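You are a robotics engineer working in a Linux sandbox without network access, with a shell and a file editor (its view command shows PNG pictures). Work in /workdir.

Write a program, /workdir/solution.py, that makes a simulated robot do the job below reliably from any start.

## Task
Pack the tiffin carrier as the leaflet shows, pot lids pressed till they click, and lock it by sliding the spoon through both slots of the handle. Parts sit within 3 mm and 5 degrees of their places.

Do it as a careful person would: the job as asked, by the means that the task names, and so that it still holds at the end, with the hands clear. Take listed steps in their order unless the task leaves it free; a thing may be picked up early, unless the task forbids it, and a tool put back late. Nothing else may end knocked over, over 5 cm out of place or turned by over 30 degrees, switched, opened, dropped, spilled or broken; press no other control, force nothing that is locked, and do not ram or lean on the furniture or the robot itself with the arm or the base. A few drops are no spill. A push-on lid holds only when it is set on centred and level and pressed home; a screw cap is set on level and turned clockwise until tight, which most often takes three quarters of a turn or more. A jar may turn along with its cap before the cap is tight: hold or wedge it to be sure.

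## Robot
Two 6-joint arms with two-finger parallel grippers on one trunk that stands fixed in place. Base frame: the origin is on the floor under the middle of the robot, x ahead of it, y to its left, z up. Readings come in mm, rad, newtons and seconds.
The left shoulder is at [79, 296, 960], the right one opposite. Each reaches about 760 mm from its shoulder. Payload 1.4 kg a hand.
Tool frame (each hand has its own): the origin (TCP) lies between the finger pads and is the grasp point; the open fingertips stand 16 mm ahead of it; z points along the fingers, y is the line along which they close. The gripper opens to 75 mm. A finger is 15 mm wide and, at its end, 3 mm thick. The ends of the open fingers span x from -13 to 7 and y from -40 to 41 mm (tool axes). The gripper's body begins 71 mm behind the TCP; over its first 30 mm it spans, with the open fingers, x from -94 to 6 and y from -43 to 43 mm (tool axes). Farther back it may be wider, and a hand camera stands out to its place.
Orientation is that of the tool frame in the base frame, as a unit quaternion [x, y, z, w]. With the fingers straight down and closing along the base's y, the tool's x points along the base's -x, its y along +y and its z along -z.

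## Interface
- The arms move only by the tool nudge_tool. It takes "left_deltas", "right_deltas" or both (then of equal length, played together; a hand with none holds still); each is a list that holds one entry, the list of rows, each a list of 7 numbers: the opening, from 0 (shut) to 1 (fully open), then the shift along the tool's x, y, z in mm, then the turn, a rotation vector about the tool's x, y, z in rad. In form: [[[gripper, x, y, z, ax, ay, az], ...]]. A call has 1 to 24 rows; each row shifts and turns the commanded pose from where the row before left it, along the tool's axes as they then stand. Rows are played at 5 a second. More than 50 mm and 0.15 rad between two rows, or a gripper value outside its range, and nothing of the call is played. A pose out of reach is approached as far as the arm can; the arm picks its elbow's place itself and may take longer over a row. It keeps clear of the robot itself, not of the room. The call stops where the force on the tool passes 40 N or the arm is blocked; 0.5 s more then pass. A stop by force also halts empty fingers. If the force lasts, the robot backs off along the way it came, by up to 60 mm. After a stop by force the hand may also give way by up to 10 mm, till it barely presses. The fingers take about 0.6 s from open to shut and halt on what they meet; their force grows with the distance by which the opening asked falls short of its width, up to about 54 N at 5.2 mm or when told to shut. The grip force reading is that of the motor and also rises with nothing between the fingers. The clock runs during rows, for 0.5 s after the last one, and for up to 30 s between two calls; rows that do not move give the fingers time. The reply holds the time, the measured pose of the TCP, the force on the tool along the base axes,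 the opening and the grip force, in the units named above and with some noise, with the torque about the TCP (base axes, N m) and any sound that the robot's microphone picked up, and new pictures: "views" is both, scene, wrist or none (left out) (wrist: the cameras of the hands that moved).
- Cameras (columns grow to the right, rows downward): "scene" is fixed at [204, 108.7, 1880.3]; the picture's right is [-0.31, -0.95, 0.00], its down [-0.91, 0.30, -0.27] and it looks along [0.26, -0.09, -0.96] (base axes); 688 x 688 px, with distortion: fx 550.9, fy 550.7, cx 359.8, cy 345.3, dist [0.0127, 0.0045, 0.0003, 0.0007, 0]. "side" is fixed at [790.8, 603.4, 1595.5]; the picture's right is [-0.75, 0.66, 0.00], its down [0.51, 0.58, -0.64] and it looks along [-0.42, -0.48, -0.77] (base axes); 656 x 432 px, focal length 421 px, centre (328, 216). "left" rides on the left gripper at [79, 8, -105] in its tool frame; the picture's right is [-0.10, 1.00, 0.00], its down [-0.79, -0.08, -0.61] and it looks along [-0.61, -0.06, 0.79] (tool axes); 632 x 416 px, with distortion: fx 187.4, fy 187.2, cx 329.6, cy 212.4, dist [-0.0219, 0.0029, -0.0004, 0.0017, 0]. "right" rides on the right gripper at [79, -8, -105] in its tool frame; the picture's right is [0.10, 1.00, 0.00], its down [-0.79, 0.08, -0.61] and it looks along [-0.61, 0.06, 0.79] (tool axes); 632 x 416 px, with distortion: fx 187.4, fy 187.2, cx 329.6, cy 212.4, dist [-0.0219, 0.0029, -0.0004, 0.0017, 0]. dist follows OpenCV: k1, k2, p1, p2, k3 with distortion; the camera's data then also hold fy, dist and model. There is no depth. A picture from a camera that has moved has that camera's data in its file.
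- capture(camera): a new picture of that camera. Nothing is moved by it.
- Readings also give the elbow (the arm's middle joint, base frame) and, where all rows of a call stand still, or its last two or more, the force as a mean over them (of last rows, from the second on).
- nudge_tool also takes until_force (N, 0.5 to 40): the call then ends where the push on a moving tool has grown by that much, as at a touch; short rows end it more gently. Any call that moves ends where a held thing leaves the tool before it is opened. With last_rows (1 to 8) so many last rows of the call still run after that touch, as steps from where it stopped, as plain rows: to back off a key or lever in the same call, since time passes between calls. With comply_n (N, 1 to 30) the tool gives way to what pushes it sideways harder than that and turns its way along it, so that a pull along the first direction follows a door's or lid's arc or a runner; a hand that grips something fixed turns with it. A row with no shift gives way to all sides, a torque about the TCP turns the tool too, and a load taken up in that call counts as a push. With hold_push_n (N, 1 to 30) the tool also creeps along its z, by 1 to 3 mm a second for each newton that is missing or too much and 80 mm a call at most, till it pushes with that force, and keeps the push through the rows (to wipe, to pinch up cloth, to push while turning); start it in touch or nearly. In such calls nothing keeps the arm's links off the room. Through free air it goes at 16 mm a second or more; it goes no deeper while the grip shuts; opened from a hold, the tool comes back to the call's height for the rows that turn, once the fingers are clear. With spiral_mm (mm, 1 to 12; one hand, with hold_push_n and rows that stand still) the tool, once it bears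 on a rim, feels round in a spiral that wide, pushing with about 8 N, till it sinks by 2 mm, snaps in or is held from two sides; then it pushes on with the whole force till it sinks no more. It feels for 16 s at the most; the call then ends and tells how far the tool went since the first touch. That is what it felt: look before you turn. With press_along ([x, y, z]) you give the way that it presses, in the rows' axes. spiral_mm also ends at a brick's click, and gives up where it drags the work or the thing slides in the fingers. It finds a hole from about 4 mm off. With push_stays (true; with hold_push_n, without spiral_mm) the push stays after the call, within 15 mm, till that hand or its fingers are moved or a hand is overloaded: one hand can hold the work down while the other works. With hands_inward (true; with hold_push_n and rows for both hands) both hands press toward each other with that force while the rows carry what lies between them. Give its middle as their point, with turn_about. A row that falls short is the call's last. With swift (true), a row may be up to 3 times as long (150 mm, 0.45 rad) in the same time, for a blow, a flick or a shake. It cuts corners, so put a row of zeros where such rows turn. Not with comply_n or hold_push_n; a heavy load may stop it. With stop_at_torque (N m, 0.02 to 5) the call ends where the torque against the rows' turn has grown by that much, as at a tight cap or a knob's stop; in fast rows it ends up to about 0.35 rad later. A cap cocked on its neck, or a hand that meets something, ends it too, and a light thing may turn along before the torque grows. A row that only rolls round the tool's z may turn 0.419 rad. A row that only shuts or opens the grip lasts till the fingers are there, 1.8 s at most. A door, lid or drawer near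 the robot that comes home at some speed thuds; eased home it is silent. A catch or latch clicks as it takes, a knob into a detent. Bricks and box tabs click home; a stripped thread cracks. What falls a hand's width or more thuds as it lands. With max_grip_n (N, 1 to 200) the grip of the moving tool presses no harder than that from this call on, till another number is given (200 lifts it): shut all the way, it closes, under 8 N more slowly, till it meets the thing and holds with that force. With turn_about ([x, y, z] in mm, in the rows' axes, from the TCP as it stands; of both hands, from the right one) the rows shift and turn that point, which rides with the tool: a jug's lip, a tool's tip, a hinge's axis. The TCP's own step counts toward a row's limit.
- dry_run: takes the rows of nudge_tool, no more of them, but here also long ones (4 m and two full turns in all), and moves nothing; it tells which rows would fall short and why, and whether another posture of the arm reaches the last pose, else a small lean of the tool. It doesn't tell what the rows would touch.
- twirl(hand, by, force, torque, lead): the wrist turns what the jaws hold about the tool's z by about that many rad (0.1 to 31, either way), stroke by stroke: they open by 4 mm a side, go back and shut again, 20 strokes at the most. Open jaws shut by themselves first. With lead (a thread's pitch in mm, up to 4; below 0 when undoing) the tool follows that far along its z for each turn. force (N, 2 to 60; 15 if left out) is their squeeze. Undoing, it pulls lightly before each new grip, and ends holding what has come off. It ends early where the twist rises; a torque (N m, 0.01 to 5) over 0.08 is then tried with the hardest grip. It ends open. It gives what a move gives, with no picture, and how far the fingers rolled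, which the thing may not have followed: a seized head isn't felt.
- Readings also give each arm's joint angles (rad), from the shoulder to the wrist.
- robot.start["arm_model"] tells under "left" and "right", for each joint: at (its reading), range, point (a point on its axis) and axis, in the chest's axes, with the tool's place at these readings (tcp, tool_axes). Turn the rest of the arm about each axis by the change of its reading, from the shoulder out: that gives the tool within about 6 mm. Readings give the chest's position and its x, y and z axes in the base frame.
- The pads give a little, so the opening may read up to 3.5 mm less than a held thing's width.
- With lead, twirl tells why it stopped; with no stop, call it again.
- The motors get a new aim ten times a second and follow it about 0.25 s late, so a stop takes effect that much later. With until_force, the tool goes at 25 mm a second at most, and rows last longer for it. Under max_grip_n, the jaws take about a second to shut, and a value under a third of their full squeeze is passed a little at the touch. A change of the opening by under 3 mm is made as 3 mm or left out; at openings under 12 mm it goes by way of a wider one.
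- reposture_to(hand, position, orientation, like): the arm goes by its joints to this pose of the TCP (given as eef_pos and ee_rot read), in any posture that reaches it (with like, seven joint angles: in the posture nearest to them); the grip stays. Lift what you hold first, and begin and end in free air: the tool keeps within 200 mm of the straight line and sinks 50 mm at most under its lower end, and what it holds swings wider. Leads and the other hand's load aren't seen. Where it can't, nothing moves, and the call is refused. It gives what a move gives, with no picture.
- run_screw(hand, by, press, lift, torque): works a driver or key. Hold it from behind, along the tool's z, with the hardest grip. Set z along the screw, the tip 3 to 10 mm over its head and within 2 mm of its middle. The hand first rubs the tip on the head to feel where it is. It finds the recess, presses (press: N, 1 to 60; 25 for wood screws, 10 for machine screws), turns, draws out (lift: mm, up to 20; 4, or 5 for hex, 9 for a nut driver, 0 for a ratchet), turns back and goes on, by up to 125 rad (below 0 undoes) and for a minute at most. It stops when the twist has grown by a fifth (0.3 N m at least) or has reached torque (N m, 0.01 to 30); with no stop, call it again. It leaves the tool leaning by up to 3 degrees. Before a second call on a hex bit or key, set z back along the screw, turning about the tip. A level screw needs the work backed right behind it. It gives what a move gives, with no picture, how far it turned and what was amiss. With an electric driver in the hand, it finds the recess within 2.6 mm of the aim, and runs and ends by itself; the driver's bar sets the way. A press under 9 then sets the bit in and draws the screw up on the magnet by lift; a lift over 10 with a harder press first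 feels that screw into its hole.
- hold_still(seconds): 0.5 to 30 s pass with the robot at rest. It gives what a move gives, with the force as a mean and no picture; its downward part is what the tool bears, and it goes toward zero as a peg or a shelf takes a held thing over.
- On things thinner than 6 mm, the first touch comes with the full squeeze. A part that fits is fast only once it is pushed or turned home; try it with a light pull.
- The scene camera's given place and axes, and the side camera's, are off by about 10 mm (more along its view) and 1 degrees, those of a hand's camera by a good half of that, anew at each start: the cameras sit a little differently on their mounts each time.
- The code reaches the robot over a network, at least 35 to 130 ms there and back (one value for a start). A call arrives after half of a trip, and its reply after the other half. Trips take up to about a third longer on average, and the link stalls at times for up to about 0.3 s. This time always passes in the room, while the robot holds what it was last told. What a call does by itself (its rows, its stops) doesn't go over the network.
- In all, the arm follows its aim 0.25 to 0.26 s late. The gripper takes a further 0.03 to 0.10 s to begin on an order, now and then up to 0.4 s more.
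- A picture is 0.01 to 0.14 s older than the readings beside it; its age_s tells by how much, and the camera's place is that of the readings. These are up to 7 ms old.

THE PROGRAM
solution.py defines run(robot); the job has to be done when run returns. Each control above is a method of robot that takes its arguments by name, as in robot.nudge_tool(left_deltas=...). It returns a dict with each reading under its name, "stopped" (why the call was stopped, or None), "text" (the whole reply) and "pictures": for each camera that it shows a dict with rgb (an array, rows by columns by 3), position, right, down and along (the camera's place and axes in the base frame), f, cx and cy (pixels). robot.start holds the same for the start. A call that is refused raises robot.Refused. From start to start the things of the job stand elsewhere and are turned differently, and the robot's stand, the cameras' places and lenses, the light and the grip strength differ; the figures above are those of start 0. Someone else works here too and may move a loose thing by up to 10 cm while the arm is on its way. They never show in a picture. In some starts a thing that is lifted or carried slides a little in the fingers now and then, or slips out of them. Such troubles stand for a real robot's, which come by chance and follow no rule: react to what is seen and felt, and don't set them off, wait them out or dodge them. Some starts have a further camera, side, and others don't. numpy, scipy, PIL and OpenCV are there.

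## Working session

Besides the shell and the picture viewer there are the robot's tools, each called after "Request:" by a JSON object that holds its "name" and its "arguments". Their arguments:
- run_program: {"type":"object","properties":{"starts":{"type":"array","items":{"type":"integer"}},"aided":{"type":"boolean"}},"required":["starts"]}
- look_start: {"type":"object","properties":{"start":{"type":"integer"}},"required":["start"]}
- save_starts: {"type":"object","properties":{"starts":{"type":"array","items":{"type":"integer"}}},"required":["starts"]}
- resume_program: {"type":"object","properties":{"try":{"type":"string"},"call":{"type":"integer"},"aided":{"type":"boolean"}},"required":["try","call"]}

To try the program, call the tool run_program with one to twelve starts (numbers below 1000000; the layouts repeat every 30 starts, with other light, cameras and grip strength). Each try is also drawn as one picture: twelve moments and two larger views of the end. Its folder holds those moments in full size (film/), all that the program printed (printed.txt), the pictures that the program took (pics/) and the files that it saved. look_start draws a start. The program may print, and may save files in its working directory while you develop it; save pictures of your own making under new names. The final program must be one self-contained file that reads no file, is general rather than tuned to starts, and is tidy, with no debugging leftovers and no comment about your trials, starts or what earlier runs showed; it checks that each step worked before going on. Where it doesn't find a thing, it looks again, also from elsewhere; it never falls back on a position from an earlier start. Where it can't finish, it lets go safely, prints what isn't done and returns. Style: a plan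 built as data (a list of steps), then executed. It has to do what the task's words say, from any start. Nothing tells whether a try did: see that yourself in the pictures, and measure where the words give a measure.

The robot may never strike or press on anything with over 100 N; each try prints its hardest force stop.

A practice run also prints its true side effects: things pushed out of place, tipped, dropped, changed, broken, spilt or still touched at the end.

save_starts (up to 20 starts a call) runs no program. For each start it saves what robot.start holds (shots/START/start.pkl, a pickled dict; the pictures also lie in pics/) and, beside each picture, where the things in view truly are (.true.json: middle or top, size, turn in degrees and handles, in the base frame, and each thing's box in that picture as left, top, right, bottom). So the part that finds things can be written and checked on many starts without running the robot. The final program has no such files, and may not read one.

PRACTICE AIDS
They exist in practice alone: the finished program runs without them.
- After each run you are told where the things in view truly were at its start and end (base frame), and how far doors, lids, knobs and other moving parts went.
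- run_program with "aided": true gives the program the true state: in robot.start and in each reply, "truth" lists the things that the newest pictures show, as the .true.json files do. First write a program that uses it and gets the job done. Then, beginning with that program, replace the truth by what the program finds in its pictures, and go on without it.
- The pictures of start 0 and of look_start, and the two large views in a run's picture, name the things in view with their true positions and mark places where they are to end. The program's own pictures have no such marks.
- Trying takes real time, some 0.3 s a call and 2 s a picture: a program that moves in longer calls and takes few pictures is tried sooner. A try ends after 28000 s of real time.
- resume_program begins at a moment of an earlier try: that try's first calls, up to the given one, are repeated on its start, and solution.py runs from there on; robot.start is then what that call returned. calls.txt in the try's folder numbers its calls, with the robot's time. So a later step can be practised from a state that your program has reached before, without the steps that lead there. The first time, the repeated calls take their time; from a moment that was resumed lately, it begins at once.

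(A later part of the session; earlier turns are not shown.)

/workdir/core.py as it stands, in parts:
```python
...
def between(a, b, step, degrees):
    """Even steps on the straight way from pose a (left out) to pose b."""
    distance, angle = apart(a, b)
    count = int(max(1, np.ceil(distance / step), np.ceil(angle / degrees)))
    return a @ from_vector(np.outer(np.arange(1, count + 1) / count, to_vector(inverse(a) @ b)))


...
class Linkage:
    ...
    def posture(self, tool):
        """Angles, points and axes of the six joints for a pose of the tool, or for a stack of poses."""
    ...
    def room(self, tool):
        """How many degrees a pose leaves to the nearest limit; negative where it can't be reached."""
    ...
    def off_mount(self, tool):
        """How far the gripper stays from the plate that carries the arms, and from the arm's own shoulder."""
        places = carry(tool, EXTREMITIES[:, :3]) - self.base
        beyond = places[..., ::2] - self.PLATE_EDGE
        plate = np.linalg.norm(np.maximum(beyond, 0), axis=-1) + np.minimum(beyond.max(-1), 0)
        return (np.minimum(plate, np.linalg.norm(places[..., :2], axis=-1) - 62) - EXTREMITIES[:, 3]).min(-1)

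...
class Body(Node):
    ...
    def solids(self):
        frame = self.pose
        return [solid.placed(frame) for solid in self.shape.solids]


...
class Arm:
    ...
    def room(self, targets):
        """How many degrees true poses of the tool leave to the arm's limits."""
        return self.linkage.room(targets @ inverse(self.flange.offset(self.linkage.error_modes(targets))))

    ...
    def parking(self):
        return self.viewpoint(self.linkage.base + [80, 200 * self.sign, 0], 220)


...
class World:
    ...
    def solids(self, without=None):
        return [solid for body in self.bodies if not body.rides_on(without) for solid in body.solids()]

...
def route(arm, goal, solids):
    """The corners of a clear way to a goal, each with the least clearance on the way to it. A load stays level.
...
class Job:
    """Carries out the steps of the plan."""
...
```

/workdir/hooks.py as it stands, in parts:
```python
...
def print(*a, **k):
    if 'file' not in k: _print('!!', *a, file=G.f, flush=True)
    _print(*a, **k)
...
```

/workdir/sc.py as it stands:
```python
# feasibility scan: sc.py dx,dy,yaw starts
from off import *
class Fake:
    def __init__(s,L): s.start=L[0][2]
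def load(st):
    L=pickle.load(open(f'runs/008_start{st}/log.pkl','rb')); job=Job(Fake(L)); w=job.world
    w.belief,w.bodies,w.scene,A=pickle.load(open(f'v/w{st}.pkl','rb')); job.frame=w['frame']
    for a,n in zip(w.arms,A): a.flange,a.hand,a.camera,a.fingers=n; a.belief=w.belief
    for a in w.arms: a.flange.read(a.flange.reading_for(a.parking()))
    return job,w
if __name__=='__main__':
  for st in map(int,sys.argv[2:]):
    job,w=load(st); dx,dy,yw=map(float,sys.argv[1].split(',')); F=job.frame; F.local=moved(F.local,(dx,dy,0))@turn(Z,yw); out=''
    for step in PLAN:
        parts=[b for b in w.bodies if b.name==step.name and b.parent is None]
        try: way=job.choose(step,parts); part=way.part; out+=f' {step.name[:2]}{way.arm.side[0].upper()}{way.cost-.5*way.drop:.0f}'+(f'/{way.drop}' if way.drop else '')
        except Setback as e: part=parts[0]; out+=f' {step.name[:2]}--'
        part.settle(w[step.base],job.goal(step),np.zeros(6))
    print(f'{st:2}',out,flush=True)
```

```bash
cd /workdir && cat src/s1*.py | sed -n 1,140p; cat sc3.py why.py
```

```text
"""Packs the tiffin carrier as its leaflet shows and locks it with the spoon.

Every part is known by its shape. The program finds the parts in its pictures, keeps one estimate of
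where they, the hands and the cameras truly are, and works through PLAN step by step. Lengths are in mm.
"""
from dataclasses import dataclass, replace
from functools import cached_property, lru_cache, partial
from itertools import permutations, product

import cv2
import numpy as np
from scipy.sparse.csgraph import dijkstra
from scipy.spatial.transform import Rotation

# ---------------------------------------------------------------- geometry

X, Y, Z = np.eye(3)
STILL = np.eye(4)[None]


def pose(place=(0, 0, 0), axes=np.eye(3)):
    """A pose as a 4 x 4 matrix, or a stack of them for a stack of places."""
    result = np.zeros(np.shape(place)[:-1] + (4, 4))
    result[..., :3, :3], result[..., :3, 3], result[..., 3, 3] = axes, place, 1
    return result


def shift(x=0.0, y=0.0, z=0.0):
    return pose((x, y, z))


def turn(axis, degrees):
    return from_vector(np.r_[0, 0, 0, axis * np.radians(degrees)])


def from_vector(six):
    """The pose of a shift and a rotation vector."""
    axes = Rotation.from_rotvec(six[..., 3:].reshape(-1, 3)).as_matrix()
    return pose(six[..., :3], axes.reshape(six.shape[:-1] + (3, 3)))


def to_vector(frame):
    return np.r_[frame[:3, 3], Rotation.from_matrix(frame[:3, :3]).as_rotvec()]


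def inverse(frame):
    return np.linalg.inv(frame)


def carry(frame, points):
    """Points given in a frame (or in each of a stack of frames), expressed in its parent."""
    points = np.asarray(points, float)
    origin = frame[..., None, :3, 3] if points.ndim > 1 else frame[..., :3, 3]
    return points @ np.swapaxes(frame[..., :3, :3], -1, -2) + origin


def moved(frame, offset):
    """The frame, shifted along its parent's axes."""
    return pose(offset) @ frame


def unit(vectors):
    vectors = np.asarray(vectors, float)
    return vectors / np.maximum(np.linalg.norm(vectors, axis=-1, keepdims=True), 1e-12)


def dot(a, b):
    return (a * b).sum(-1)


def yaw_of(frame):
    return np.degrees(np.arctan2(frame[1, 0] - frame[0, 1], frame[0, 0] + frame[1, 1]))


def tilt_of(frame):
    return np.degrees(np.arccos(np.clip(frame[2, 2], -1, 1)))


def apart(a, b):
    """The distance and the angle in degrees between two poses."""
    six = to_vector(inverse(a) @ b)
    return np.linalg.norm(six[:3]), np.degrees(np.linalg.norm(six[3:]))


def between(a, b, step, degrees):
    """Even steps on the straight way from pose a (left out) to pose b."""
    distance, angle = apart(a, b)
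    count = int(max(1, np.ceil(distance / step), np.ceil(angle / degrees)))
    return a @ from_vector(np.outer(np.arange(1, count + 1) / count, to_vector(inverse(a) @ b)))


def headings(step, span=360):
    """Turns about z, a step apart, that cover a span of degrees."""
    return np.array([turn(Z, angle) for angle in np.arange(-span / 2, span / 2, step)])


def adjoint(frame):
    """Maps a small motion in the frame's own axes to a twist about the world's origin."""
    result = np.zeros((6, 6))
    result[:3, :3] = result[3:, 3:] = frame[:3, :3]
    result[:3, 3:] = np.cross(frame[:3, 3], frame[:3, :3].T).T
    return result


def pointing(heading, pitch, roll=0.0):
    """A tool that points down, leaned forward by pitch and sideways by roll, then turned to a heading."""
    return turn(Z, heading) @ turn(X, roll) @ turn(Y, 180 - pitch)


# ---------------------------------------------------------------- shapes

@dataclass
class Solid:
    """A box (half sizes) or a tube along z (inner radius, outer radius, half height), padded all round."""
    frame: np.ndarray
    is_tube: bool
    size: np.ndarray
    padding: float = 0.0

    def placed(self, frame):
        return Solid(frame @ self.frame, self.is_tube, self.size, self.padding)

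    def half_extent(self):
        return (self.size[[1, 1, 2]] if self.is_tube else self.size) + self.padding

    @cached_property
    def bounds(self):
        """The middle and the half sizes of an upright box around the solid."""
        return self.frame[:3, 3], np.abs(self.frame[:3, :3]) @ self.half_extent()

    def distance(self, points):
        """How far points lie outside of the solid (negative inside)."""
        local = (points - self.frame[:3, 3]) @ self.frame[:3, :3]
        if self.is_tube:
            inner, outer, half = self.size
            radius = np.hypot(local[:, 0], local[:, 1])
            across = np.maximum(radius - outer, inner - radius) if inner else radius - outer
            beyond = np.c_[across, np.abs(local[:, 2]) - half]
        else:
            beyond = np.abs(local) - self.size
# offline: rehearsal and dry plan with routes on saved worlds
from sc import *
import time
G.f=sys.stdout; print=core._print
def detail(job,step,way):
    H=HANDLING[step.name]; a=way.arm; T=way.origin@way.grip; P=moved(job.goal(step)@way.put_turn@way.grip,way.drop*Z); w=job.world
    c=lambda T,g,wo:clearance(a,T[None],g,w.solids(wo))[0]
    return f'{step.name[:7]} {a.side[0]} c{way.cost:.0f} d{way.drop} {describe(T)} r{a.room(T[None])[0]:.0f} c{c(T,H.width+H.spare,None):.0f} > {describe(P)} r{a.room(P[None])[0]:.0f} c{c(P,H.width+H.release,way.part):.1f}'
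def jump(arm,T): arm.flange.read(arm.flange.reading_for(T))
def trav(w,arm,T):
    try: r=route(arm,T,w.solids(arm.load)); s=str([round(float(c)) for _,c in r])
    except Setback as e: s='NOWAY'
    jump(arm,T); return s
def move(job,step,whim):
    w=job.world; job.way=way=job.choose(step); arm,part=way.arm,way.part; H=HANDLING[step.name]; txt=detail(job,step,way)
    for a in w.arms:
        if a is not arm: txt+=' park'*(trav(w,a,a.parking())=='NOWAY')
    part.local=job.homes[part]=way.origin; T=part.pose@way.grip; r1=trav(w,arm,drawn_back(T,55)); jump(arm,T); part.settle(arm.hand,part.pose,np.zeros(6)); arm.load=part; arm.gap=H.width; jump(arm,moved(T,H.lift*Z))
    r2=trav(w,arm,job.holding_at(way,step,step.entry[0])); P=job.holding_at(way,step,(0,0,0))
    part.settle(step.base and w[step.base],job.goal(step)@way.put_turn,np.zeros(6)); arm.load=None; arm.gap=H.width+H.release; jump(arm,drawn_back(P,30))
    if VERB or way.cost-.5*way.drop>14 or 'NOWAY' in r1+r2 or 'park' in txt or step.base is None: print('  ',txt,r1,r2)
Job.move=move; VERB=os.environ.get('V')
if __name__=="__main__":
  for st in map(int,sys.argv[1:]):
    job,w=load(st); job.frame_home=job.frame.pose; job.homes={}; print('START',st,v(job.frame.pose[:2,3],0))
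    for step in PLAN:
        try: getattr(job,step.action)(step,0)
        except Setback as e: print('  ',e); p=job.candidates(step)[0]; p.settle(w[step.base],job.goal(step),np.zeros(6)); job.packed.append(p)
from sc3 import *
def why(w,arm,T,gap,without=None):
    own=gripper_balls(gap); P=carry(T,own[:,:3]); r=own[:,3]; out=[((P[:,2]-r-759).min(),'table',own[(P[:,2]-r).argmin()])]
    for b in w.bodies:
        if not b.rides_on(without):
            d=np.min([s.distance(P) for s in b.solids()],0)-r; out.append((d.min(),b.name,own[d.argmin()]))
    return ' | '.join(f'{n} {d:.1f} {v(p,0)}' for d,n,p in sorted(out,key=lambda o:o[0])[:3])
def upto(st,place,k,away=False):
    job,w=load(st); job.frame.local=moved(square(job.frame),(*place[:2],0))@turn(Z,place[2]); job.homes={}
    if away: w['handle'].local=job.spare_place()
    for step in PLAN[:k]:
        if step.action=='pack':
            try: p=job.choose(step).part
            except Setback: p=job.candidates(step)[0]
            p.settle(w[step.base],job.goal(step),np.zeros(6)); job.packed.append(p)
    return job,w
def show(job,k):
    step=PLAN[k]; way=job.choose(step); H=HANDLING[step.name]; print(detail(job,step,way)); w=job.world
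    print('   pick',why(w,way.arm,way.origin@way.grip,H.width+H.spare))
    print('   put ',why(w,way.arm,moved(job.goal(step)@way.put_turn@way.grip,(way.drop-4*step.clicks)*Z),H.width+H.release,way.part))
```

```bash
cd /workdir && export OMP_NUM_THREADS=1 && cat > t3.py <<'E'
import pickle, numpy as np, glob, sys
import core
from core import *
np.set_printoptions(precision=1, suppress=True, linewidth=200)
class R: pass
for f in sorted(glob.glob('shots/*/start.pkl'), key=lambda f:int(f.split('/')[1])):
    r=R(); r.start=pickle.load(open(f,'rb'))
    job=Job(r); out=[]
    for arm in job.world.arms:
        try: rt=route(arm,arm.parking(),job.world.solids()); out.append(' '.join(str(c[:3,3].round()) for c,_ in rt))
        except Setback as e: out.append('NOWAY')
    print(f.split('/')[1], *out, sep=' | ')
arm=job.world.arms[0]; print(arm.parking(), arm.room(arm.parking()[None]), arm.linkage.base)
for T in between(arm.pose,arm.parking(),40,10): 
    a,_,_=arm.linkage.posture(T); print(T[:3,3], arm.linkage.off_mount(T), np.degrees(np.minimum(a-arm.linkage.limits[:,0],arm.linkage.limits[:,1]-a)))
E
python3 t3.py
```

```text
0 | [ 231.  430. 1044.] [ 142.  504. 1009.] | [ 142. -504. 1009.]
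1 | [ 157.  478. 1002.] [ 142.  504. 1009.] | [ 142. -504. 1009.]
2 | [ 267.   60. 1007.] [ 157.  478. 1002.] [ 142.  504. 1009.] | [ 226. -359. 1018.] [ 192. -447. 1023.] [ 142. -504. 1009.]
3 | [ 142.  504. 1009.] | [ 142. -504. 1009.]
4 | [ 157.  478. 1002.] [ 142.  504. 1009.] | [ 290. -174. 1009.] [ 140. -532. 1017.] [ 142. -504. 1009.]
5 | [ 157.  478. 1002.] [ 142.  504. 1009.] | [ 140. -532. 1017.] [ 142. -504. 1009.]
6 | NOWAY | [ 140. -532. 1017.] [ 142. -504. 1009.]
7 | [ 142.  504. 1009.] | [ 142. -504. 1009.]
8 | [ 230.  432. 1044.] [ 142.  504. 1009.] | [ 142. -504. 1009.]
9 | [ 157.  478. 1002.] [ 142.  504. 1009.] | [ 142. -504. 1009.]
10 | [ 232.  429. 1044.] [ 142.  504. 1009.] | [ 142. -504. 1009.]
11 | [ 142.  504. 1009.] | [ 142. -504. 1009.]
12 | [ 233.  427. 1044.] [ 142.  504. 1009.] | [ 142. -504. 1009.]
13 | [ 157.  478. 1002.] [ 142.  504. 1009.] | [ 142. -504. 1009.]
14 | [ 142.  504. 1009.] | [ 142. -504. 1009.]
15 | [ 157.  478. 1002.] [ 142.  504. 1009.] | [ 142. -504. 1009.]
16 | NOWAY | [ 140. -532. 1017.] [ 142. -504. 1009.]
17 | NOWAY | [ 142. -504. 1009.]
18 | [ 157.  478. 1002.] [ 142.  504. 1009.] | [ 298. -238. 1008.] [ 141. -505. 1011.] [ 142. -504. 1009.]
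19 | [ 265.   64. 1008.] [ 157.  478. 1002.] [ 142.  504. 1009.] | [ 140. -532. 1017.] [ 142. -504. 1009.]
20 | [ 157.  478. 1002.] [ 142.  504. 1009.] | [ 142. -504. 1009.]
21 | [ 259.   87. 1014.] [ 157.  478. 1002.] [ 142.  504. 1009.] | [ 320. -235. 1009.] [ 142. -504. 1009.]
22 | [ 157.  478. 1002.] [ 142.  504. 1009.] | [ 282. -123. 1008.] [ 148. -483. 1017.] [ 142. -504. 1009.]
23 | [ 157.  478. 1002.] [ 142.  504. 1009.] | [ 142. -504. 1009.]
24 | [ 157.  478. 1002.] [ 142.  504. 1009.] | [ 142. -504. 1009.]
25 | [ 157.  478. 1002.] [ 142.  504. 1009.] | [ 142. -504. 1009.]
26 | NOWAY | [ 140. -532. 1017.] [ 142. -504. 1009.]
27 | [ 231.  432. 1044.] [ 142.  504. 1009.] | [ 142. -504. 1009.]
28 | [ 157.  478. 1002.] [ 142.  504. 1009.] | [ 142. -504. 1009.]
29 | [ 157.  478. 1002.] [ 142.  504. 1009.] | [ 142. -504. 1009.]
32 | NOWAY | [ 140. -532. 1017.] [ 142. -504. 1009.]
[[  -0.4   -0.9    0.   141.8]
 [  -0.9    0.4    0.   504.4]
 [  -0.     0.    -1.  1009. ]
 [   0.     0.     0.     1. ]] [7.6] [ 60.1 300.1 960.2]
[ 248.5  126.3 1006.1] 110.50197864872851 [136.8  91.3  79.7   6.8  87.7  75.6]
[ 237.9  164.1 1006.4] 90.4174615297236 [142.9  84.1  72.7   6.7  87.5  75.5]
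[ 227.2  201.9 1006.7] 62.038651483417226 [150.6  77.7  67.2   5.9  87.4  77. ]
[ 216.5  239.7 1007. ] 34.4555397489286 [160.3  72.3  63.2   4.6  87.3  80.6]
[ 205.8  277.5 1007.3] 8.28643736609449 [148.7  68.3  60.6   3.5  87.2  86.3]
[ 195.2  315.3 1007.5] -14.808788281698114 [134.9  66.3  59.4   2.9  87.3  93.9]
[ 184.5  353.1 1007.8] -30.566166114036598 [120.5  66.5  59.7   3.1  87.4 102.1]
[ 173.8  390.9 1008.1] -31.72145481487643 [107.2  68.9  61.2   4.1  87.5 109.2]
[ 163.2  428.8 1008.4] -16.759926628827387 [ 96.   73.   64.2   5.5  87.7 114.2]
[ 152.5  466.6 1008.7] 7.801902588945268 [ 86.9  78.4  68.5   6.8  87.9 117.1]
[ 141.8  504.4 1009. ] 37.11118244089876 [ 79.8  84.7  74.1   7.6  88.  118. ]
```

```bash
cd /workdir && grep -h -B1 -A0 "STOP.*left the tool" runs/02[3-6]*/log.txt | cut -c1-220 | head -20; f=$(grep -l "STOP.*left the tool" runs/026*/log.txt | head -1); echo $f; grep -A45 "STOP.*left the tool" $f | grep "^   c" | head -8 | cut -c1-200
```

```text
   creep -> [1.0 0.8 2.3] [0.1 -0.2 -0.2] 
   c291 r18 t386.8 r5.5 [463.0 -175.6 938.0] lag [108.7 122.3 -16.6] 13.6 F [4 0 -0] g0.0/41 T[491 -223 777 y2 t0] STOP the right arm was stopped: stopped in row 7 (right hand): the held thing left the tool; the commande
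--
   c222 r2 t303.6 r3.2 [446.1 -480.5 781.3] lag [0.8 0.4 -0.6] 0.4 F [-0 -0 -0] g18.6/4    {'max_grip_n': 3}
   c223 r4 t306.1 r6.1 [447.2 -482.2 835.6] lag [-1.0 1.6 0.3] 0.6 F [-1 -0 0] g0.0/0 T[444 -492 769 y-89 t0] STOP the right arm was stopped: stopped in row 4 (right hand): the held thing left the tool; the commanded pos
--
   c285 r9 t385.5 r3.6 [452.2 -95.8 901.8] lag [1.7 2.0 1.8] 0.1 F [-3 -2 -1] g16.8/55 T[457 -101 866 y-90 t0]   
   c286 r9 t387.4 r3.3 [422.5 -96.7 963.5] lag [32.4 3.3 -59.9] 0.4 F [-2 1 0] g0.0/37 T[518 -131 777 y-65 t98] STOP the right arm was stopped: stopped in row 5 (right hand): the held thing left the tool; the commanded p
--
   c35 r1 t64.8 r2.2 [387.5 -422.1 778.8] lag [0.2 -0.1 1.1] 0.2 F [-1 0 0] g32.6/0    {'max_grip_n': 200}
   c36 r2 t66.0 r2.4 [387.4 -422.3 778.8] lag [0.3 0.1 1.1] 0.2 F [0 -1 -0] g17.8/5  STOP the right arm was stopped: stopped in row 2 (right hand): the held thing left the tool; the commanded pose is now the measured one
--
   c52 r1 t83.6 r3.0 [283.1 -364.7 779.6] lag [0.7 -0.2 0.3] 0.2 F [-1 -1 -0] g32.9/0    {'max_grip_n': 200}
   c53 r2 t85.7 r4.4 [283.0 -365.0 779.6] lag [0.8 0.1 0.3] 0.3 F [0 -0 -0] g17.1/8  STOP the right arm was stopped: stopped in row 2 (right hand): the held thing left the tool; the commanded pose is now the measured one
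--
   c80 r1 t125.1 r3.2 [450.8 -279.8 787.2] lag [-0.1 -1.1 0.9] 0.2 F [1 0 0] g48.6/0    {'max_grip_n': 200}
   c81 r2 t126.8 r2.9 [451.4 -279.5 788.1] lag [-0.7 -1.4 -0.0] 0.1 F [-1 -0 0] g35.3/9  STOP the right arm was stopped: stopped in row 2 (right hand): the held thing left the tool; the commanded pose is now the measured
--
   creep -> [0.0 0.6 -0.9] [-0.2 0.1 0.2] 
   c431 r2 t697.4 r4.2 [506.2 -442.6 781.7] lag [0.9 -1.3 -0.2] 0.4 F [-0 0 2] g17.7/7  STOP the right arm was stopped: stopped in row 2 (right hand): the held thing left the tool; the commanded pose is now the measured 
runs/026_start31/log.txt
   c431 r2 t697.4 r4.2 [506.2 -442.6 781.7] lag [0.9 -1.3 -0.2] 0.4 F [-0 0 2] g17.7/7  STOP the right arm was stopped: stopped in row 2 (right hand): the held thing left the tool; the commanded pose 
   c432 r1 t698.6 r3.4 [506.4 -442.6 781.9] lag [-0.2 0.0 -0.2] 0.0 F [0 0 -0] g24.7/0    {'max_grip_n': 200}
   c433 r2 t699.9 r2.8 [502.7 -443.7 806.8] lag [-0.2 0.2 1.6] 0.3 F [1 -0 -1] g24.7/0    
   c434 r3 t701.3 r2.5 [496.0 -441.8 835.4] lag [0.7 -0.7 0.8] 0.3 F [0 0 -1] g24.7/0    
   creep -> [0.5 -0.5 -0.3] [-0.1 0.1 -0.0] 
   c435 r1 t702.5 r2.3 [497.2 -442.6 835.9] lag [-0.1 -0.2 -0.1] 0.4 F [0 -0 0] g24.7/0    
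   c436 r1 t704.0 r2.2 [497.4 -442.9 836.4] lag [-0.3 0.1 -0.6] 0.2 F [-1 0 -0] g31.7/0    {'max_grip_n': 200}
   c438 r2 t705.8 r3.1 [503.0 -443.6 809.4] lag [-0.5 0.3 -0.4] 0.3 F [1 -0 0] g31.7/0    
```

```bash
cd /workdir && export OMP_NUM_THREADS=1 && cat lad.py && python3 lad.py laddoo 026 | cut -c1-200; python3 -c "
import json
for t in json.load(open('shots/32/pics/000_scene.true.json')):
    if 'ladd' in str(t) or 'roll' in str(t): print(t)
" | cut -c1-300 | head -8; grep -h '^!! frame' runs/02*/log.txt | sort | uniq -c
```

```text
# lad.py kind runs: true offsets from the goal before and after the release, in the axes of the hand's heading
import sys,re,glob,pickle,numpy as np
kind=sys.argv[1]; A=[]
for d in sorted(sum((glob.glob(f'runs/{r}*') for r in sys.argv[2:]),[])):
    last=None
    for l in open(d+'/log.txt'):
        m=re.match(r' WAY (.*) (left|right) cost ([\d.]+) drop (\d+).* put h(-?\d+) p(-?\d+) r(-?\d+)',l)
        if m: way=m.groups()
        m=re.search(r'^   c\d+ .* T\[(\S+) (\S+) (\S+) y',l)
        if m: last=np.array(m.groups(),float)
        m=re.match(r'  LOOK (\d+)',l)
        if m: n=int(m.group(1))
        m=re.match(r'  TRUE (.*'+kind+r') \[(\S+) (\S+) (\S+)\].* est \[(\S+) (\S+) .* goal \[(\S+) (\S+)',l)
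        if m:
            truth=pickle.load(open(f'{d}/L{n:03d}.pkl','rb'))[2]; g=[t for t in truth if t['name']=='green tin']
            if not g: continue
            g=g[0]; a=np.radians((g['yaw']+180)%180-90); R=np.array([[np.cos(a),-np.sin(a)],[np.sin(a),np.cos(a)]]); v=np.array(m.groups()[1:],float)
            h=np.radians(float(way[4])); H=np.array([[np.cos(h),np.sin(h)],[-np.sin(h),np.cos(h)]])
            goal=np.array(g['centre'][:2])+R@v[5:7]; pre=H@(last[:2]-goal); post=H@R@(v[:2]-v[5:7]); A.append(np.r_[pre,post])
            print(d[5:].replace('_start',':'),way[0][0],way[1][0],'d'+way[3],'h%s p%s r%s'%way[4:],v[5:7].astype(int),'pre %.1f %.1f post %.1f %.1f'%(*pre,*post),'tilt',g['tilt'])
A=np.array(A); ok=np.abs(A).max(1)<6; print(A[ok].mean(0).round(2),A[ok].std(0).round(2),(A[ok,2:]-A[ok,:2]).std(0).round(2))
026:31 o r d24 h59 p50 r-10 [ 0 35] pre -0.7 -0.5 post 0.1 0.0 tilt 0
026:31 o r d24 h-21 p40 r-10 [  0 -35] pre 0.0 -0.1 post 0.0 -0.1 tilt 0
026:31 w r d24 h-21 p50 r0 [35  0] pre 2.7 -1.1 post 3.0 -2.0 tilt 0
026:31 w r d24 h-21 p40 r0 [-35   0] pre 1.2 -0.6 post 0.2 -1.0 tilt 0
026:33 o r d24 h75 p49 r-10 [ 0 35] pre 1.2 -0.1 post 1.2 -0.1 tilt 1
026:33 o r d24 h-5 p50 r-11 [  0 -35] pre 2.5 1.1 post 2.5 0.1 tilt 1
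026:33 w r d24 h15 p49 r-0 [35  0] pre 2.2 -0.0 post 2.1 -0.0 tilt 1
026:33 w r d24 h4 p39 r-1 [-35   0] pre 2.1 2.3 post 2.1 2.3 tilt 1
026:35 o r d24 h67 p41 r-11 [ 0 35] pre -1.4 0.4 post -0.4 0.7 tilt 1
026:35 o r d24 h108 p0 r-11 [  0 -35] pre 0.1 0.1 post 0.1 0.0 tilt 1
026:35 w r d24 h-13 p41 r1 [35  0] pre -0.8 -1.3 post -0.8 -1.3 tilt 1
026:35 w r d20 h-12 p31 r1 [-35   0] pre -2.1 0.7 post -2.1 0.7 tilt 1
026:37 o r d24 h59 p50 r-11 [ 0 35] pre 1.1 1.4 post 1.1 1.5 tilt 1
026:37 o r d24 h-12 p41 r-10 [  0 -35] pre -0.2 -0.7 post -0.4 0.3 tilt 1
026:37 w r d24 h-11 p51 r-1 [35  0] pre -1.5 0.4 post -1.5 0.4 tilt 1
026:37 w r d24 h-12 p41 r-1 [-35   0] pre 0.3 0.4 post 1.3 0.6 tilt 1
026:43 o r d24 h70 p47 r-11 [ 0 35] pre -0.5 -0.1 post -0.1 -1.0 tilt 3
026:43 o r d20 h-10 p30 r-13 [  0 -35] pre 0.2 -0.5 post 0.7 -9.5 tilt 2
026:43 w r d24 h-1 p40 r-3 [35  0] pre 1.5 0.1 post 1.5 0.1 tilt 2
026:43 w r d24 h-11 p40 r-3 [-35   0] pre 0.1 2.0 post 0.1 2.0 tilt 2
026:52 o r d24 h70 p50 r-11 [ 0 35] pre -1.9 -0.7 post -2.2 0.3 tilt 1
026:52 o r d24 h1 p40 r-11 [  0 -35] pre 0.0 1.0 post 0.0 2.0 tilt 1
026:52 w r d24 h1 p50 r-1 [35  0] pre -1.0 0.0 post -1.0 0.0 tilt 1
026:52 w r d20 h0 p30 r-1 [-35   0] pre 2.0 1.0 post 2.0 2.0 tilt 1
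[0.3  0.25 0.39 0.32] [1.4  0.9  1.4  1.08] [0.4  0.56]
      4 !! frame: the left arm finds no clear way
```

```bash
cd /workdir && sed -n 140,275p src/s1*.py; cat src/s3*.py; cat off.py ov2.py
```

```text
            beyond = np.abs(local) - self.size
        return np.linalg.norm(np.maximum(beyond, 0), axis=1) + np.minimum(beyond.max(1), 0) - self.padding

    def hides(self, eye, points):
        """Which points lie behind the solid, seen from the eye."""
        start = (eye - self.frame[:3, 3]) @ self.frame[:3, :3]
        way = (points - eye) @ self.frame[:3, :3] + 1e-9
        half = np.maximum(self.size + 0.68 * self.padding - 0.25, 0.05)
        ends = (np.stack([-half, half])[:, None] - start) / way
        enter, leave = np.maximum(ends.min(0), 0), np.minimum(ends.max(0), 1)
        if not self.is_tube:
            return enter.max(1) < leave.min(1)

        def crossings(radius):
            a, b = dot(way[:, :2], way[:, :2]), way[:, :2] @ start[:2]
            root = np.sqrt(np.maximum(b * b - a * (start[:2] @ start[:2] - radius ** 2), 0))
            return (-b - root) / a, (-b + root) / a

        first, last = crossings(half[1])
        enter, leave = np.maximum(enter[:, 2], first), np.minimum(leave[:, 2], last)
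        first, last = crossings(self.size[0] + 0.25 if self.size[0] else 0)
        return (enter < leave) & ~((enter >= first) & (leave <= last))

    def balls(self):
        """Points with radii that stand for the solid when it is carried past other things."""
        def spread(half):
            return np.linspace(-half, half, int(np.ceil(half / 5)) + 1)

        if self.is_tube:
            radius, angles = self.size[1], np.linspace(0, 2 * np.pi, int(self.size[1] * 0.6) + 2)[1:]
            points = [(radius * np.cos(a), radius * np.sin(a), z) for a in angles for z in spread(self.size[2])]
        else:
            points = list(product(*map(spread, self.size)))
        return np.c_[carry(self.frame, points), np.full(len(points), self.padding)]


def hidden_by(solids, eye, points):
    """Which of the points lie behind one of the solids."""
    hidden = np.zeros(len(points), bool)
    length = np.linalg.norm(points - eye, axis=1)
    sight = (points - eye) / length[:, None]
    for solid in solids:
        way, reach = solid.frame[:3, 3] - eye, np.linalg.norm(solid.half_extent())
        along = sight @ way
        near = np.flatnonzero((way @ way - along ** 2 < reach ** 2) & (along < length + reach) & ~hidden)
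        if len(near):
            hidden[near] = solid.hides(eye, points[near])
    return hidden


class Shape:
    """The edges and colours by which a thing shows in pictures, and the solids that it fills.

    No other thing on the table can come within `radius` of its origin. `rests` are the poses in which it
    is sought there, `turns` leave it as it is, and `shown` tells which of its six motions can be seen.
    `slack` tells how readily it shifts between the fingers.
    """

    SPACING = 2.5

    def __init__(self, radius=0.0, rests=STILL, turns=STILL, shown=(1, 1, 1, 1, 1, 1), slack=1.0):
        self.radius, self.rests, self.turns, self.shown, self.slack = radius, rests, turns, np.array(shown), slack
        self.points = np.zeros((0, 3))
        self.spans = np.zeros((0, 3))
        self.rods = []
        self.globes = []
        self.solids = []
        self.colour = None
        self.spots = self.around = np.zeros((0, 3))

    def path(self, corners, closed=False, spacing=SPACING):
        corners = np.asarray(corners, float)
        if closed:
            corners = np.r_[corners, corners[:1]]
        for a, b in zip(corners[:-1], corners[1:]):
            count = max(1, round(np.linalg.norm(b - a) / spacing))
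            self.points = np.r_[self.points, a + np.outer((np.arange(count) + 0.5) / count, b - a)]
            self.spans = np.r_[self.spans, np.tile((b - a) / count, (count, 1))]

    def circle(self, frame, radius, stretch=1.0):
        count = max(16, round(2 * np.pi * radius / self.SPACING))
        angle = (np.arange(count) + 0.5) * 2 * np.pi / count
        cos, sin, scale = np.cos(angle), np.sin(angle), [radius * stretch, radius, 0]
        self.points = np.r_[self.points, carry(frame, np.c_[cos, sin, cos] * scale)]
        self.spans = np.r_[self.spans, np.c_[-sin, cos, cos] * scale * 2 * np.pi / count @ frame[:3, :3].T]

    def rectangle(self, frame, half_x, half_y, spacing=SPACING):
        corners = np.array([[-1, -1, 0], [1, -1, 0], [1, 1, 0], [-1, 1, 0]]) * [half_x, half_y, 0]
        self.path(carry(frame, corners), closed=True, spacing=spacing)

    def rod(self, a, b, radius):
        self.rods.append((np.array(a, float), np.array(b, float), radius))

    def box(self, low, high, frame=np.eye(4)):
        low, high = np.array(low, float), np.array(high, float)
        self.solids.append(Solid(frame @ pose((low + high) / 2), False, np.abs(high - low) / 2))

    def tube(self, inner, outer, low, high, frame=np.eye(4), padding=0.0):
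        size = np.array([inner, outer, (high - low) / 2])
        self.solids.append(Solid(frame @ shift(z=(low + high) / 2), True, size, padding))

    def paint(self, colour, spots, around=()):
        """The thing has this colour at the spots, and what lies around it has not."""
        self.colour, self.spots, self.around = colour, np.array(spots, float), np.array(around, float).reshape(-1, 3)

    def outline(self, eye):
        """Edge points and the stretch of edge that each stands for, as seen from a place."""
        points, spans = [self.points], [self.spans]
        for a, b, radius in self.rods:
            axis = unit(b - a)
            out = eye - a - axis * ((eye - a) @ axis)
            if np.linalg.norm(out) < 1.05 * radius:
                continue
            cos = radius / np.linalg.norm(out)
            count = max(1, round(np.linalg.norm(b - a) / self.SPACING))
            middle = a + np.outer((np.arange(count) + 0.5) / count, b - a)
            for sin in np.sqrt(1 - cos ** 2) * np.array([-1, 1]):
                points.append(middle + radius * (cos * unit(out) + sin * np.cross(axis, unit(out))))
                spans.append(np.tile((b - a) / count, (count, 1)))
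        for centre, radii in self.globes:
            out = (eye - centre) / radii
            cos = min(0.9, 1 / np.linalg.norm(out))
            sin = np.sqrt(1 - cos ** 2)
            u = unit(np.cross(out, [0.31, 0.83, 0.02]))
            v = np.cross(unit(out), u)
            angle = np.arange(48)[:, None] * np.pi / 24
            points.append(centre + radii * (cos * unit(out) + sin * (np.cos(angle) * u + np.sin(angle) * v)))
            spans.append(radii * sin * np.pi / 24 * (np.cos(angle) * v - np.sin(angle) * u))
        return np.concatenate(points), np.concatenate(spans)


def ring(radius, z, count=12):
    angle = (np.arange(count) + 0.5) * 2 * np.pi / count
    return np.c_[radius * np.cos(angle), radius * np.sin(angle), np.full(count, z)]


# ---------------------------------------------------------------- pictures

# Ranges of log(red / green), log(green / blue) and log(brightness / the picture's median).
COLOURS = {
    "blue": ((-2.0, -0.08), (-2.0, -0.04), (-1.0, 2.0)),
    "green": ((-2.0, 0.05), (0.2, 3.0), (-2.0, 0.5)),
    "red": ((0.45, 3.0), (-0.3, 0.65), (-1.5, 0.5)),
    "yellow": ((0.0, 0.5), (0.8, 4.0), (-1.5, 2.0)),
    "chutney": ((0.42, 1.0), (0.12, 0.7), (0.05, 2.0)),
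    "orange": ((-0.08, 0.5), (0.33, 1.4), (0.15, 2.0)),
    "white": ((-0.14, 0.17), (-0.12, 0.22), (0.1, 2.0)),
    "steel": ((-0.14, 0.17), (-0.12, 0.22), (-0.6, 2.0)),
    "black": ((-0.15, 0.24), (-0.15, 0.26), (-4.0, 0.2)),
}
DIRECTIONS = 8


def blurred(image, sigma):
    return cv2.GaussianBlur(image, (0, 0), sigma)


def direction_of(normals):
    return np.round(np.arctan2(normals[..., 1], normals[..., 0]) * DIRECTIONS / np.pi).astype(int) % DIRECTIONS


def edge_maps(tone):
    """For each direction of the normal, a map of how clearly an edge runs through each pixel."""
    dx, dy = (cv2.Sobel(tone, cv2.CV_32F, *order, scale=1 / 8) for order in ((1, 0), (0, 1)))
    xx, yy, xy = (np.einsum("ijc,ijc->ij", a, b) for a, b in ((dx, dx), (dy, dy), (dx, dy)))
    power = np.hypot(xx - yy, 2 * xy)
    angle = 0.5 * np.arctan2(2 * xy, xx - yy)
    rows, columns = np.indices(power.shape, np.float32)
    clear = power / (power + 25)
    for step in -1, 1:
        clear *= power >= cv2.remap(power, columns + step * np.cos(angle), rows + step * np.sin(angle), cv2.INTER_LINEAR)
    return np.array([clear * np.maximum(2.5 * np.cos(2 * (angle - k * np.pi / DIRECTIONS)) - 1.5, 0)
                     for k in range(DIRECTIONS)], np.float32)


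def spread_out(maps, sigma):
    """Edge maps that reach about sigma pixels, and in which mere clutter counts for nothing."""
    return np.array([(blurred(m, sigma) - blurred(m, 3 * sigma)) * 3.7 * sigma for m in maps])


class Picture:
    """One camera's picture with its lens. `pose` is where the camera is taken to be."""

    def __init__(self, data):
        rgb = np.asarray(data["rgb"])[..., :3].astype(np.float32)
        self.height, self.width = rgb.shape[:2]
        self.focal = np.array([data["f"], data.get("fy", data["f"])], float)
        self.centre = np.array([data["cx"], data["cy"]], float) - 0.5
        self.dist = np.array(data.get("dist", np.zeros(5)), float)
        u, _, v = np.linalg.svd(np.array([data["right"], data["down"], data["along"]], float).T)
        self.pose = pose(data["position"], u @ v)
        self.tone = blurred(np.sqrt((rgb + 12) * 160), 0.6)
        red, green, blue = np.moveaxis(np.log(blurred(rgb, 0.7) + 6), 2, 0)
        bright = np.maximum(red, np.maximum(green, blue))
        self.hues = np.dstack([red - green, green - blue, bright - np.median(bright)])
        self.free = np.ones(rgb.shape[:2], np.float32)
        self.maps = {}

    def project(self, points):
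        """Pixels of points in the world."""
        local = (points - self.pose[:3, 3]) @ self.pose[:3, :3]
        depth = np.maximum(local[..., 2], 1e-3)
        x, y = local[..., 0] / depth, local[..., 1] / depth
        k1, k2, p1, p2, k3 = self.dist
        r = np.minimum(x * x + y * y, 6.0)
        scale = 1 + r * (k1 + r * (k2 + r * k3))
        return np.stack([x * scale + 2 * p1 * x * y + p2 * (r + 2 * x * x),
                         y * scale + 2 * p2 * x * y + p1 * (r + 2 * y * y)], -1) * self.focal + self.centre

    def flow(self, points):
        """How the pixels of points move under a small twist of the points, as (point, 2, 6)."""
        pixels = self.project(points)
        slopes = np.stack([(self.project(points + 0.01 * axis) - pixels) * 100 for axis in (X, Y, Z)], -1)
        return np.concatenate([slopes, np.cross(points[:, None], slopes)], -1)

    def sample(self, image, pixels):
        flat = np.clip(pixels.reshape(-1, 2), -99, 9999).astype(np.float32)
        padded = np.resize(flat, (len(flat) // 256 + 1, 256, 2))
        values = cv2.remap(image, padded, None, cv2.INTER_LINEAR, borderMode=cv2.BORDER_REPLICATE)
        return values.reshape((-1,) + image.shape[2:])[:len(flat)].reshape(pixels.shape[:-1] + image.shape[2:])

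    def block_out(self, hulls):
        """Marks the picture's border and what convex bodies cover as showing nothing else."""
        covered = np.pad(np.zeros((self.height - 2, self.width - 2), np.uint8), 1, constant_values=1)
        for corners in hulls:
            cv2.fillConvexPoly(covered, cv2.convexHull(np.round(self.project(corners)).astype(np.int32)), 1)
        self.free = 1 - cv2.dilate(covered, np.ones((5, 5))).astype(np.float32)

    def shows(self, points):
        return self.sample(self.free, self.project(points)) > 0.5

    def likeness(self, colour, pixels):
        """How well the picture has that colour at the pixels, from 0 to 1."""
        low, high = np.array(COLOURS[colour], np.float32).T
        hues = self.sample(self.hues, pixels)
        return np.clip(0.5 + np.minimum(hues - low, high - hues).min(-1) / 0.16, 0, 1)

    def edge_score(self, pixels, normals, sigma):
        """How near the pixels lie to edges that have these normals."""
        if sigma not in self.maps:
            if None not in self.maps:
                self.maps[None] = edge_maps(self.tone)
            self.maps[sigma] = spread_out(self.maps[None], sigma)
        columns = np.clip(np.round(pixels[..., 0]).astype(int), 0, self.width - 1)
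        rows = np.clip(np.round(pixels[..., 1]).astype(int), 0, self.height - 1)
        return self.maps[sigma][direction_of(normals), rows, columns]

    def edges_across(self, pixels, normals, reach):
        """Offsets of the edges that cross each normal within reach, and how clear each is (0 to 1)."""
        steps = np.arange(-reach - 1.0, reach + 1.01, 0.5)
        along = normals[:, ::-1] * [1, -1]
        grid = (pixels[:, None, None] + steps[None, :, None, None] * normals[:, None, None]
                + np.array([-1.7, 0, 1.7])[None, None, :, None] * along[:, None, None])
        tone = self.sample(self.tone, grid)
        slope = tone[:, 2:] - tone[:, :-2]
        size = np.linalg.norm(slope[:, :, 0] + slope[:, :, 1] + slope[:, :, 2], axis=-1) / 3
        clear = np.maximum(size - 0.4 * np.linalg.norm(slope[:, :, 0] - slope[:, :, 2], axis=-1), 0)[:, 1:-1]
        before, at, after = size[:, :-2], size[:, 1:-1], size[:, 2:]
        peak = (at > before) & (at >= after)
        offsets = steps[2:-2] + peak * 0.25 * (after - before) / np.maximum(2 * at - before - after, 1e-6)
        return offsets, peak * clear ** 2 / (clear ** 2 + 25) * (0.5 + 0.5 * clear / (clear + 15))


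# offline access to the dumps: from off import *
import sys,types,glob,io
core=types.ModuleType('core'); sys.modules['core']=core
exec(open('/workdir/core.py').read()+open('/workdir/hooks.py').read().replace("\nwrap(","\n0 and wrap("),core.__dict__)
from core import *
def grid(ims,cols):
    h=max(i.shape[0] for i in ims);w=max(i.shape[1] for i in ims); M=np.zeros((h*-(-len(ims)//cols),w*cols,3),np.uint8)
    for k,i in enumerate(ims): M[k//cols*h:k//cols*h+i.shape[0],k%cols*w:k%cols*w+i.shape[1]]=i
    return M
def save(im,n='v/m0.png'): cv2.imwrite(n,im[...,::-1])
def rdir(run): return sorted(glob.glob(f'/workdir/runs/{run}*'))[0]
def look(run,n,after=True):
    "world, arm, picture (with rgb), truth of look n"
    d=rdir(run); z,data,truth=pickle.load(open(f'{d}/L{n:03d}.pkl','rb')); w,arm=pickle.loads(zlib.decompress(z))
    p=Picture(data); p.rgb=np.asarray(data['rgb'])[...,:3]; p.pose=(arm.camera if arm else w.scene).pose; p.block_out(arm.hulls() if arm else [])
    if after:
        C,B,A=pickle.load(open(f'{d}/P{n:03d}.pkl','rb'))
        if arm: arm.hand.local=inverse(arm.flange.pose)@A[0]; arm.camera.local=inverse(A[0])@C; arm.fingers.shape=gripper_shape(arm.gap,arm.sign)
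        p.pose=C
        for b,(_,T,b.seen,b.support) in zip(w.bodies,B): b.parent=None; b.local=T
    return w,arm,p,truth
def overlay(w,arm,p,s=2,box=None,dots=True,label=''):
    x0,y0,x1,y1=box or (0,0,p.width,p.height)
    im=cv2.resize(np.ascontiguousarray(p.rgb[y0:y1,x0:x1]),None,fx=s,fy=s,interpolation=cv2.INTER_CUBIC)
    if dots:
        class C: pose=p.pose
        S=Sighting(w.belief,p,C,w.bodies,arm and arm.fingers); S.pick_edges()
        for b,(P,_) in S.edges.items():
            for u in (p.project(carry(b.pose,P))-[x0,y0]+.5)*s-.5: cv2.circle(im,(int(u[0]*16),int(u[1]*16)),10 if s<3 else 14,(0,255,0),-1,cv2.LINE_AA,4)
    if arm: im=np.ascontiguousarray(im[::-1,::-1])
    cv2.putText(im,str(label),(3,14),0,.5,(255,255,0)); return im
def state(run,k): return pickle.loads(zlib.decompress(open(f'{rdir(run)}/S{k:02d}.bin','rb').read()))[0]
def ortho(p,T,O,U,V,ru,rv,s=4,label=''):
    u,vv=np.meshgrid(np.arange(ru[0],ru[1],1/s),np.arange(rv[1],rv[0],-1/s))
    P=carry(T,(np.array(O,float)+u[...,None]*U+vv[...,None]*V).reshape(-1,3)).reshape(u.shape+(3,))
    im=cv2.remap(p.rgb,p.project(P).astype(np.float32),None,cv2.INTER_CUBIC); st=10
    for a in range(-(-ru[0]//st)*st,ru[1],st):
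        x=int(round((a-ru[0])*s))
        if a%20==0 or s>4: cv2.putText(im,str(a),(x+2,10),0,.33,(0,255,255))
        for b in range(-(-rv[0]//st)*st,rv[1],st):
            y=int(round((rv[1]-b)*s)); im[max(y-1,0):y+1,max(x-1,0):x+1]=(0,255,0)
    for b in range(-(-rv[0]//st)*st,rv[1],st): cv2.putText(im,str(b),(0,int((rv[1]-b)*s)-2),0,.33,(0,255,255))
    cv2.putText(im,str(label),(25,25),0,.4,(255,255,0)); return im
def square(b): return min(b.pose@HALF_TURNS,key=lambda f:abs(yaw_of(f)))
# ov2.py scale cols run:look[:body[:half]] ... crops around a body (default whole picture), with and without dots
from off import *
s=float(sys.argv[1]); ims=[]
for a in sys.argv[3:]:
    a=a.split(':'); w,arm,p,_=look(a[0],int(a[1])); box=None
    if len(a)>2:
        B=[b for b in w.bodies if b.name==a[2].replace('_',' ')]; b=min(B,key=lambda b:np.linalg.norm(b.pose[:3,3]-(arm.pose[:3,3] if arm else 0)))
        h=int(a[3]) if len(a)>3 else 60; c=p.project(carry(b.pose,b.shape.outline(np.array([0,0,900.]))[0])).mean(0); x=int(np.clip(c[0],h,p.width-h)); y=int(np.clip(c[1],h,p.height-h)); box=(x-h,y-h,x+h,y+h)
    for d in ([False,True] if os.environ.get('RAW') else [True]): ims.append(overlay(w,arm,p,s,box,d,':'.join(a[:2])))
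save(grid(ims,int(sys.argv[2])))
```

```bash
cd /workdir && export OMP_NUM_THREADS=1 && python3 - <<'E'
import json,glob
for n in (0,1,2,5,32):
    d=json.load(open(f'shots/{n}/pics/000_scene.true.json'))
    if isinstance(d,dict): d=[v for v in d.values() if isinstance(v,list)][0]
    print(n,[(t['name'][:6],t['size']) for t in d if 'ladd' in t['name'] or 'roll' in t['name']][:5])
E
grep -A32 "^STEP 14" runs/026_start33/log.txt | cut -c1-260
```

```text
0 [('pitha ', [72.0, 21.0, 20.0]), ('orange', [38.0, 38.0, 36.0]), ('white ', [38.0, 38.0, 36.0]), ('orange', [38.0, 38.0, 36.0]), ('pitha ', [72.0, 21.0, 20.0])]
1 [('pitha ', [72.0, 21.0, 20.0]), ('orange', [38.0, 38.0, 36.0]), ('white ', [38.0, 38.0, 36.0]), ('orange', [38.0, 38.0, 36.0]), ('pitha ', [72.0, 21.0, 20.0])]
2 [('pitha ', [72.0, 21.0, 20.0]), ('orange', [38.0, 38.0, 36.0]), ('white ', [38.0, 38.0, 36.0]), ('orange', [38.0, 38.0, 36.0]), ('pitha ', [72.0, 21.0, 20.0])]
5 [('pitha ', [72.0, 21.0, 20.0]), ('orange', [38.0, 38.0, 36.0]), ('white ', [38.0, 38.0, 36.0]), ('orange', [38.0, 38.0, 36.0]), ('pitha ', [72.0, 21.0, 20.0])]
32 [('pitha ', [72.0, 21.0, 20.0]), ('orange', [38.0, 38.0, 36.0]), ('white ', [38.0, 38.0, 36.0]), ('orange', [38.0, 38.0, 36.0]), ('pitha ', [72.0, 21.0, 20.0])]
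STEP 14 white laddoo call 424 real 2353 cpu 124 {'nud': (339, 1558), 'cap': (85, 185)}
 WAY white laddoo right cost 16.9 drop 24 from [ 561.1 -351.2  759.2] pick h-30 p50 r-0 put h15 p49 r-0 grip [-8.2  0.  26.6]
   c425 r5 t661.5 r5.2 [513.3 -28.2 923.1] lag [-0.2 1.5 0.7] 0.5 F [0 2 -0] g41.7/0    
   creep -> [-0.1 -0.2 0.4] [-0.1 0.4 0.3] 
   c426 r6 t663.5 r3.5 [523.6 -109.1 902.5] lag [0.0 2.4 0.5] 0.1 F [3 3 0] g41.7/0    
   c427 r6 t666.1 r5.6 [532.4 -186.7 882.9] lag [1.3 1.1 -0.4] 0.3 F [3 2 -0] g41.7/0    
   c428 r6 t668.1 r3.4 [543.9 -267.4 861.8] lag [0.8 1.4 -0.7] 0.5 F [3 0 -1] g41.7/0    
   c429 r6 t670.1 r3.9 [553.7 -347.0 841.4] lag [1.1 1.2 -1.1] 0.3 F [3 1 -1] g41.7/0    
   creep -> [0.2 -0.1 -0.6] [0.0 0.2 0.2] 
   c430 r1 t671.1 r1.7 [553.5 -346.9 841.1] lag [1.3 1.1 -0.8] 0.3 F [1 0 0] g48.7/0    {'max_grip_n': 200}
  LOOK 95 c431 r hand[0.4 0.2 0.0 -0.1 0.0 -0.1] fg0.50  | white laddoo 144 s0.44 c1.0 d[-0.7 -0.1 0.0 0.0 0.0 0.0]
   c432 r2 t672.8 r2.5 [553.0 -346.6 813.1] lag [1.4 1.0 -0.8] 0.3 F [1 1 1] g48.7/0    
   c433 r2 t674.0 r2.5 [553.7 -347.0 787.3] lag [0.9 1.2 -2.3] 0.1 F [1 -0 2] g48.7/0    
   creep -> [-0.4 0.1 -1.5] [0.3 -0.0 0.0] 
   c434 r2 t676.0 r5.0 [554.0 -347.3 786.4] lag [0.6 1.5 -1.4] 0.3 F [-1 0 0] g37.0/7    {'max_grip_n': 3}
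   c435 r4 t677.6 r3.5 [552.7 -347.9 839.2] lag [2.3 1.7 0.4] 0.2 F [0 0 -1] g37.0/8 T[569 -337 829 y0 t1]   
   creep -> [1.3 0.6 2.2] [-0.1 -0.3 0.0] 
   c436 r18 t682.0 r10.2 [589.3 18.5 909.7] lag [0.7 2.5 -1.0] 0.3 F [-4 -3 -0] g37.0/8 T[608 33 901 y44 t1]   
  LOOK 96 c437 r hand[-0.0 -0.7 -0.6 0.2 -0.0 0.0] fg0.66  | green tin 1222 s0.40 c-1.0 d[0.2 0.4 0.1 -0.0 0.0 -0.1] | frame 915 s0.27 c-1.0 d[-0.3 0.2 -0.0 -0.0 0.0 0.0] | white laddoo 96 s0.37 c0.8 d[-0.1 0.0 -0.5 -0.0 0.0 -0.0]
   c438 r3 t684.2 r4.5 [588.0 18.2 880.0] lag [0.5 2.7 -1.4] 0.6 F [2 2 0] g37.0/7 T[607 34 870 y44 t2]   
   creep -> [-0.8 0.5 -0.6] [-0.2 -0.3 0.0] 
  LOOK 97 c439 r hand[0.2 -0.2 0.2 0.0 0.0 0.0] fg0.63  | green tin 1151 s0.46 c-1.0 d[-0.2 0.1 0.0 0.0 0.0 0.0] | frame 750 s0.26 c-1.0 d[-0.2 0.3 0.0 -0.0 0.0 -0.2] | white laddoo 96 s0.26 c0.9 d[-0.1 -0.0 -0.0 0.0 -0.0 0.0]
  LOOK 98 c439 r hand[-0.0 -0.1 0.0 0.0 0.0 0.0] fg0.63  | green tin 1152 s0.46 c-1.0 d[-0.0 0.0 0.0 -0.0 0.0 -0.0] | frame 741 s0.27 c-1.0 d[0.0 -0.1 -0.0 -0.0 -0.0 -0.0] | white laddoo 96 s0.27 c0.9 d[-0.1 -0.0 -0.0 -0.0 -0.0 -0.0]
   c440 r1 t686.2 r4.0 [586.7 18.4 867.5] lag [1.2 2.8 -0.0] 0.3 F [1 -1 1] g37.0/7 T[606 34 859 y44 t1]   
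   creep -> [0.5 0.4 1.1] [0.2 0.1 -0.0] 
   c441 r1 t687.3 r3.1 [586.9 18.9 867.8] lag [1.0 2.4 -0.3] 0.5 F [-1 -3 -0] g42.0/0    {'max_grip_n': 200}
   c442 r3 t688.7 r2.7 [588.6 20.2 895.9] lag [-0.7 1.7 1.4] 0.3 F [-1 -1 -1] g42.0/0    
   creep -> [-1.7 -1.1 1.8] [0.2 -0.0 0.1] 
  LOOK 99 c443 r hand[0.2 -0.4 0.2 0.1 0.0 0.0] fg0.65  | green tin 1286 s0.33 c-1.0 d[-0.1 0.1 0.0 0.0 0.1 0.0] | frame 859 s0.27 c-1.0 d[0.1 -0.0 0.0 0.0 -0.0 -0.0] | white laddoo 48 s0.09 c1.0 d[0.0 0.0 0.0 -0.0 -0.0 0.0]
  LOOK 100 c443 r hand[-0.0 -0.1 0.0 0.0 0.0 0.0] fg0.65  | green tin 1286 s0.33 c-1.0 d[-0.0 0.0 0.0 0.0 0.0 -0.0] | frame 859 s0.27 c-1.0 d[0.1 -0.0 0.0 0.0 -0.0 -0.0] | white laddoo 51 s0.10 c1.0 d[0.0 0.0 0.0 -0.0 -0.0 -0.0]
  MISFIT white laddoo [1.1 0.0] [-0.2 0.1 -1.1 0.2 -0.1 10.2]
  FRAME [559.5 18.0 759.7 -0.0 0.0 3.3] | orange laddoo [5.0 -36.0 57.3 -0.9 0.7 -9.0] T[574 -4 836 y-5 t1] | white laddoo [34.1 -0.3 56.1 -0.4 0.6 11.0] T[606 34 835 y44 t1]
  TRUE white laddoo [37.1 0.4 -7.0] yaw -50 tilt 1 basetilt 1 est [-0.2 0.1 -1.1 0.2 -0.1 10.2] goal [35.0 0.0 3.4]
```

```bash
cd /workdir && export OMP_NUM_THREADS=1 && RAW=1 python3 ov2.py 5 4 026_start33:95:white_laddoo:40 026_start33:96:white_laddoo:40 026_start33:97:white_laddoo:40 026_start33:99:white_laddoo:40
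```

```text
(no output)
```

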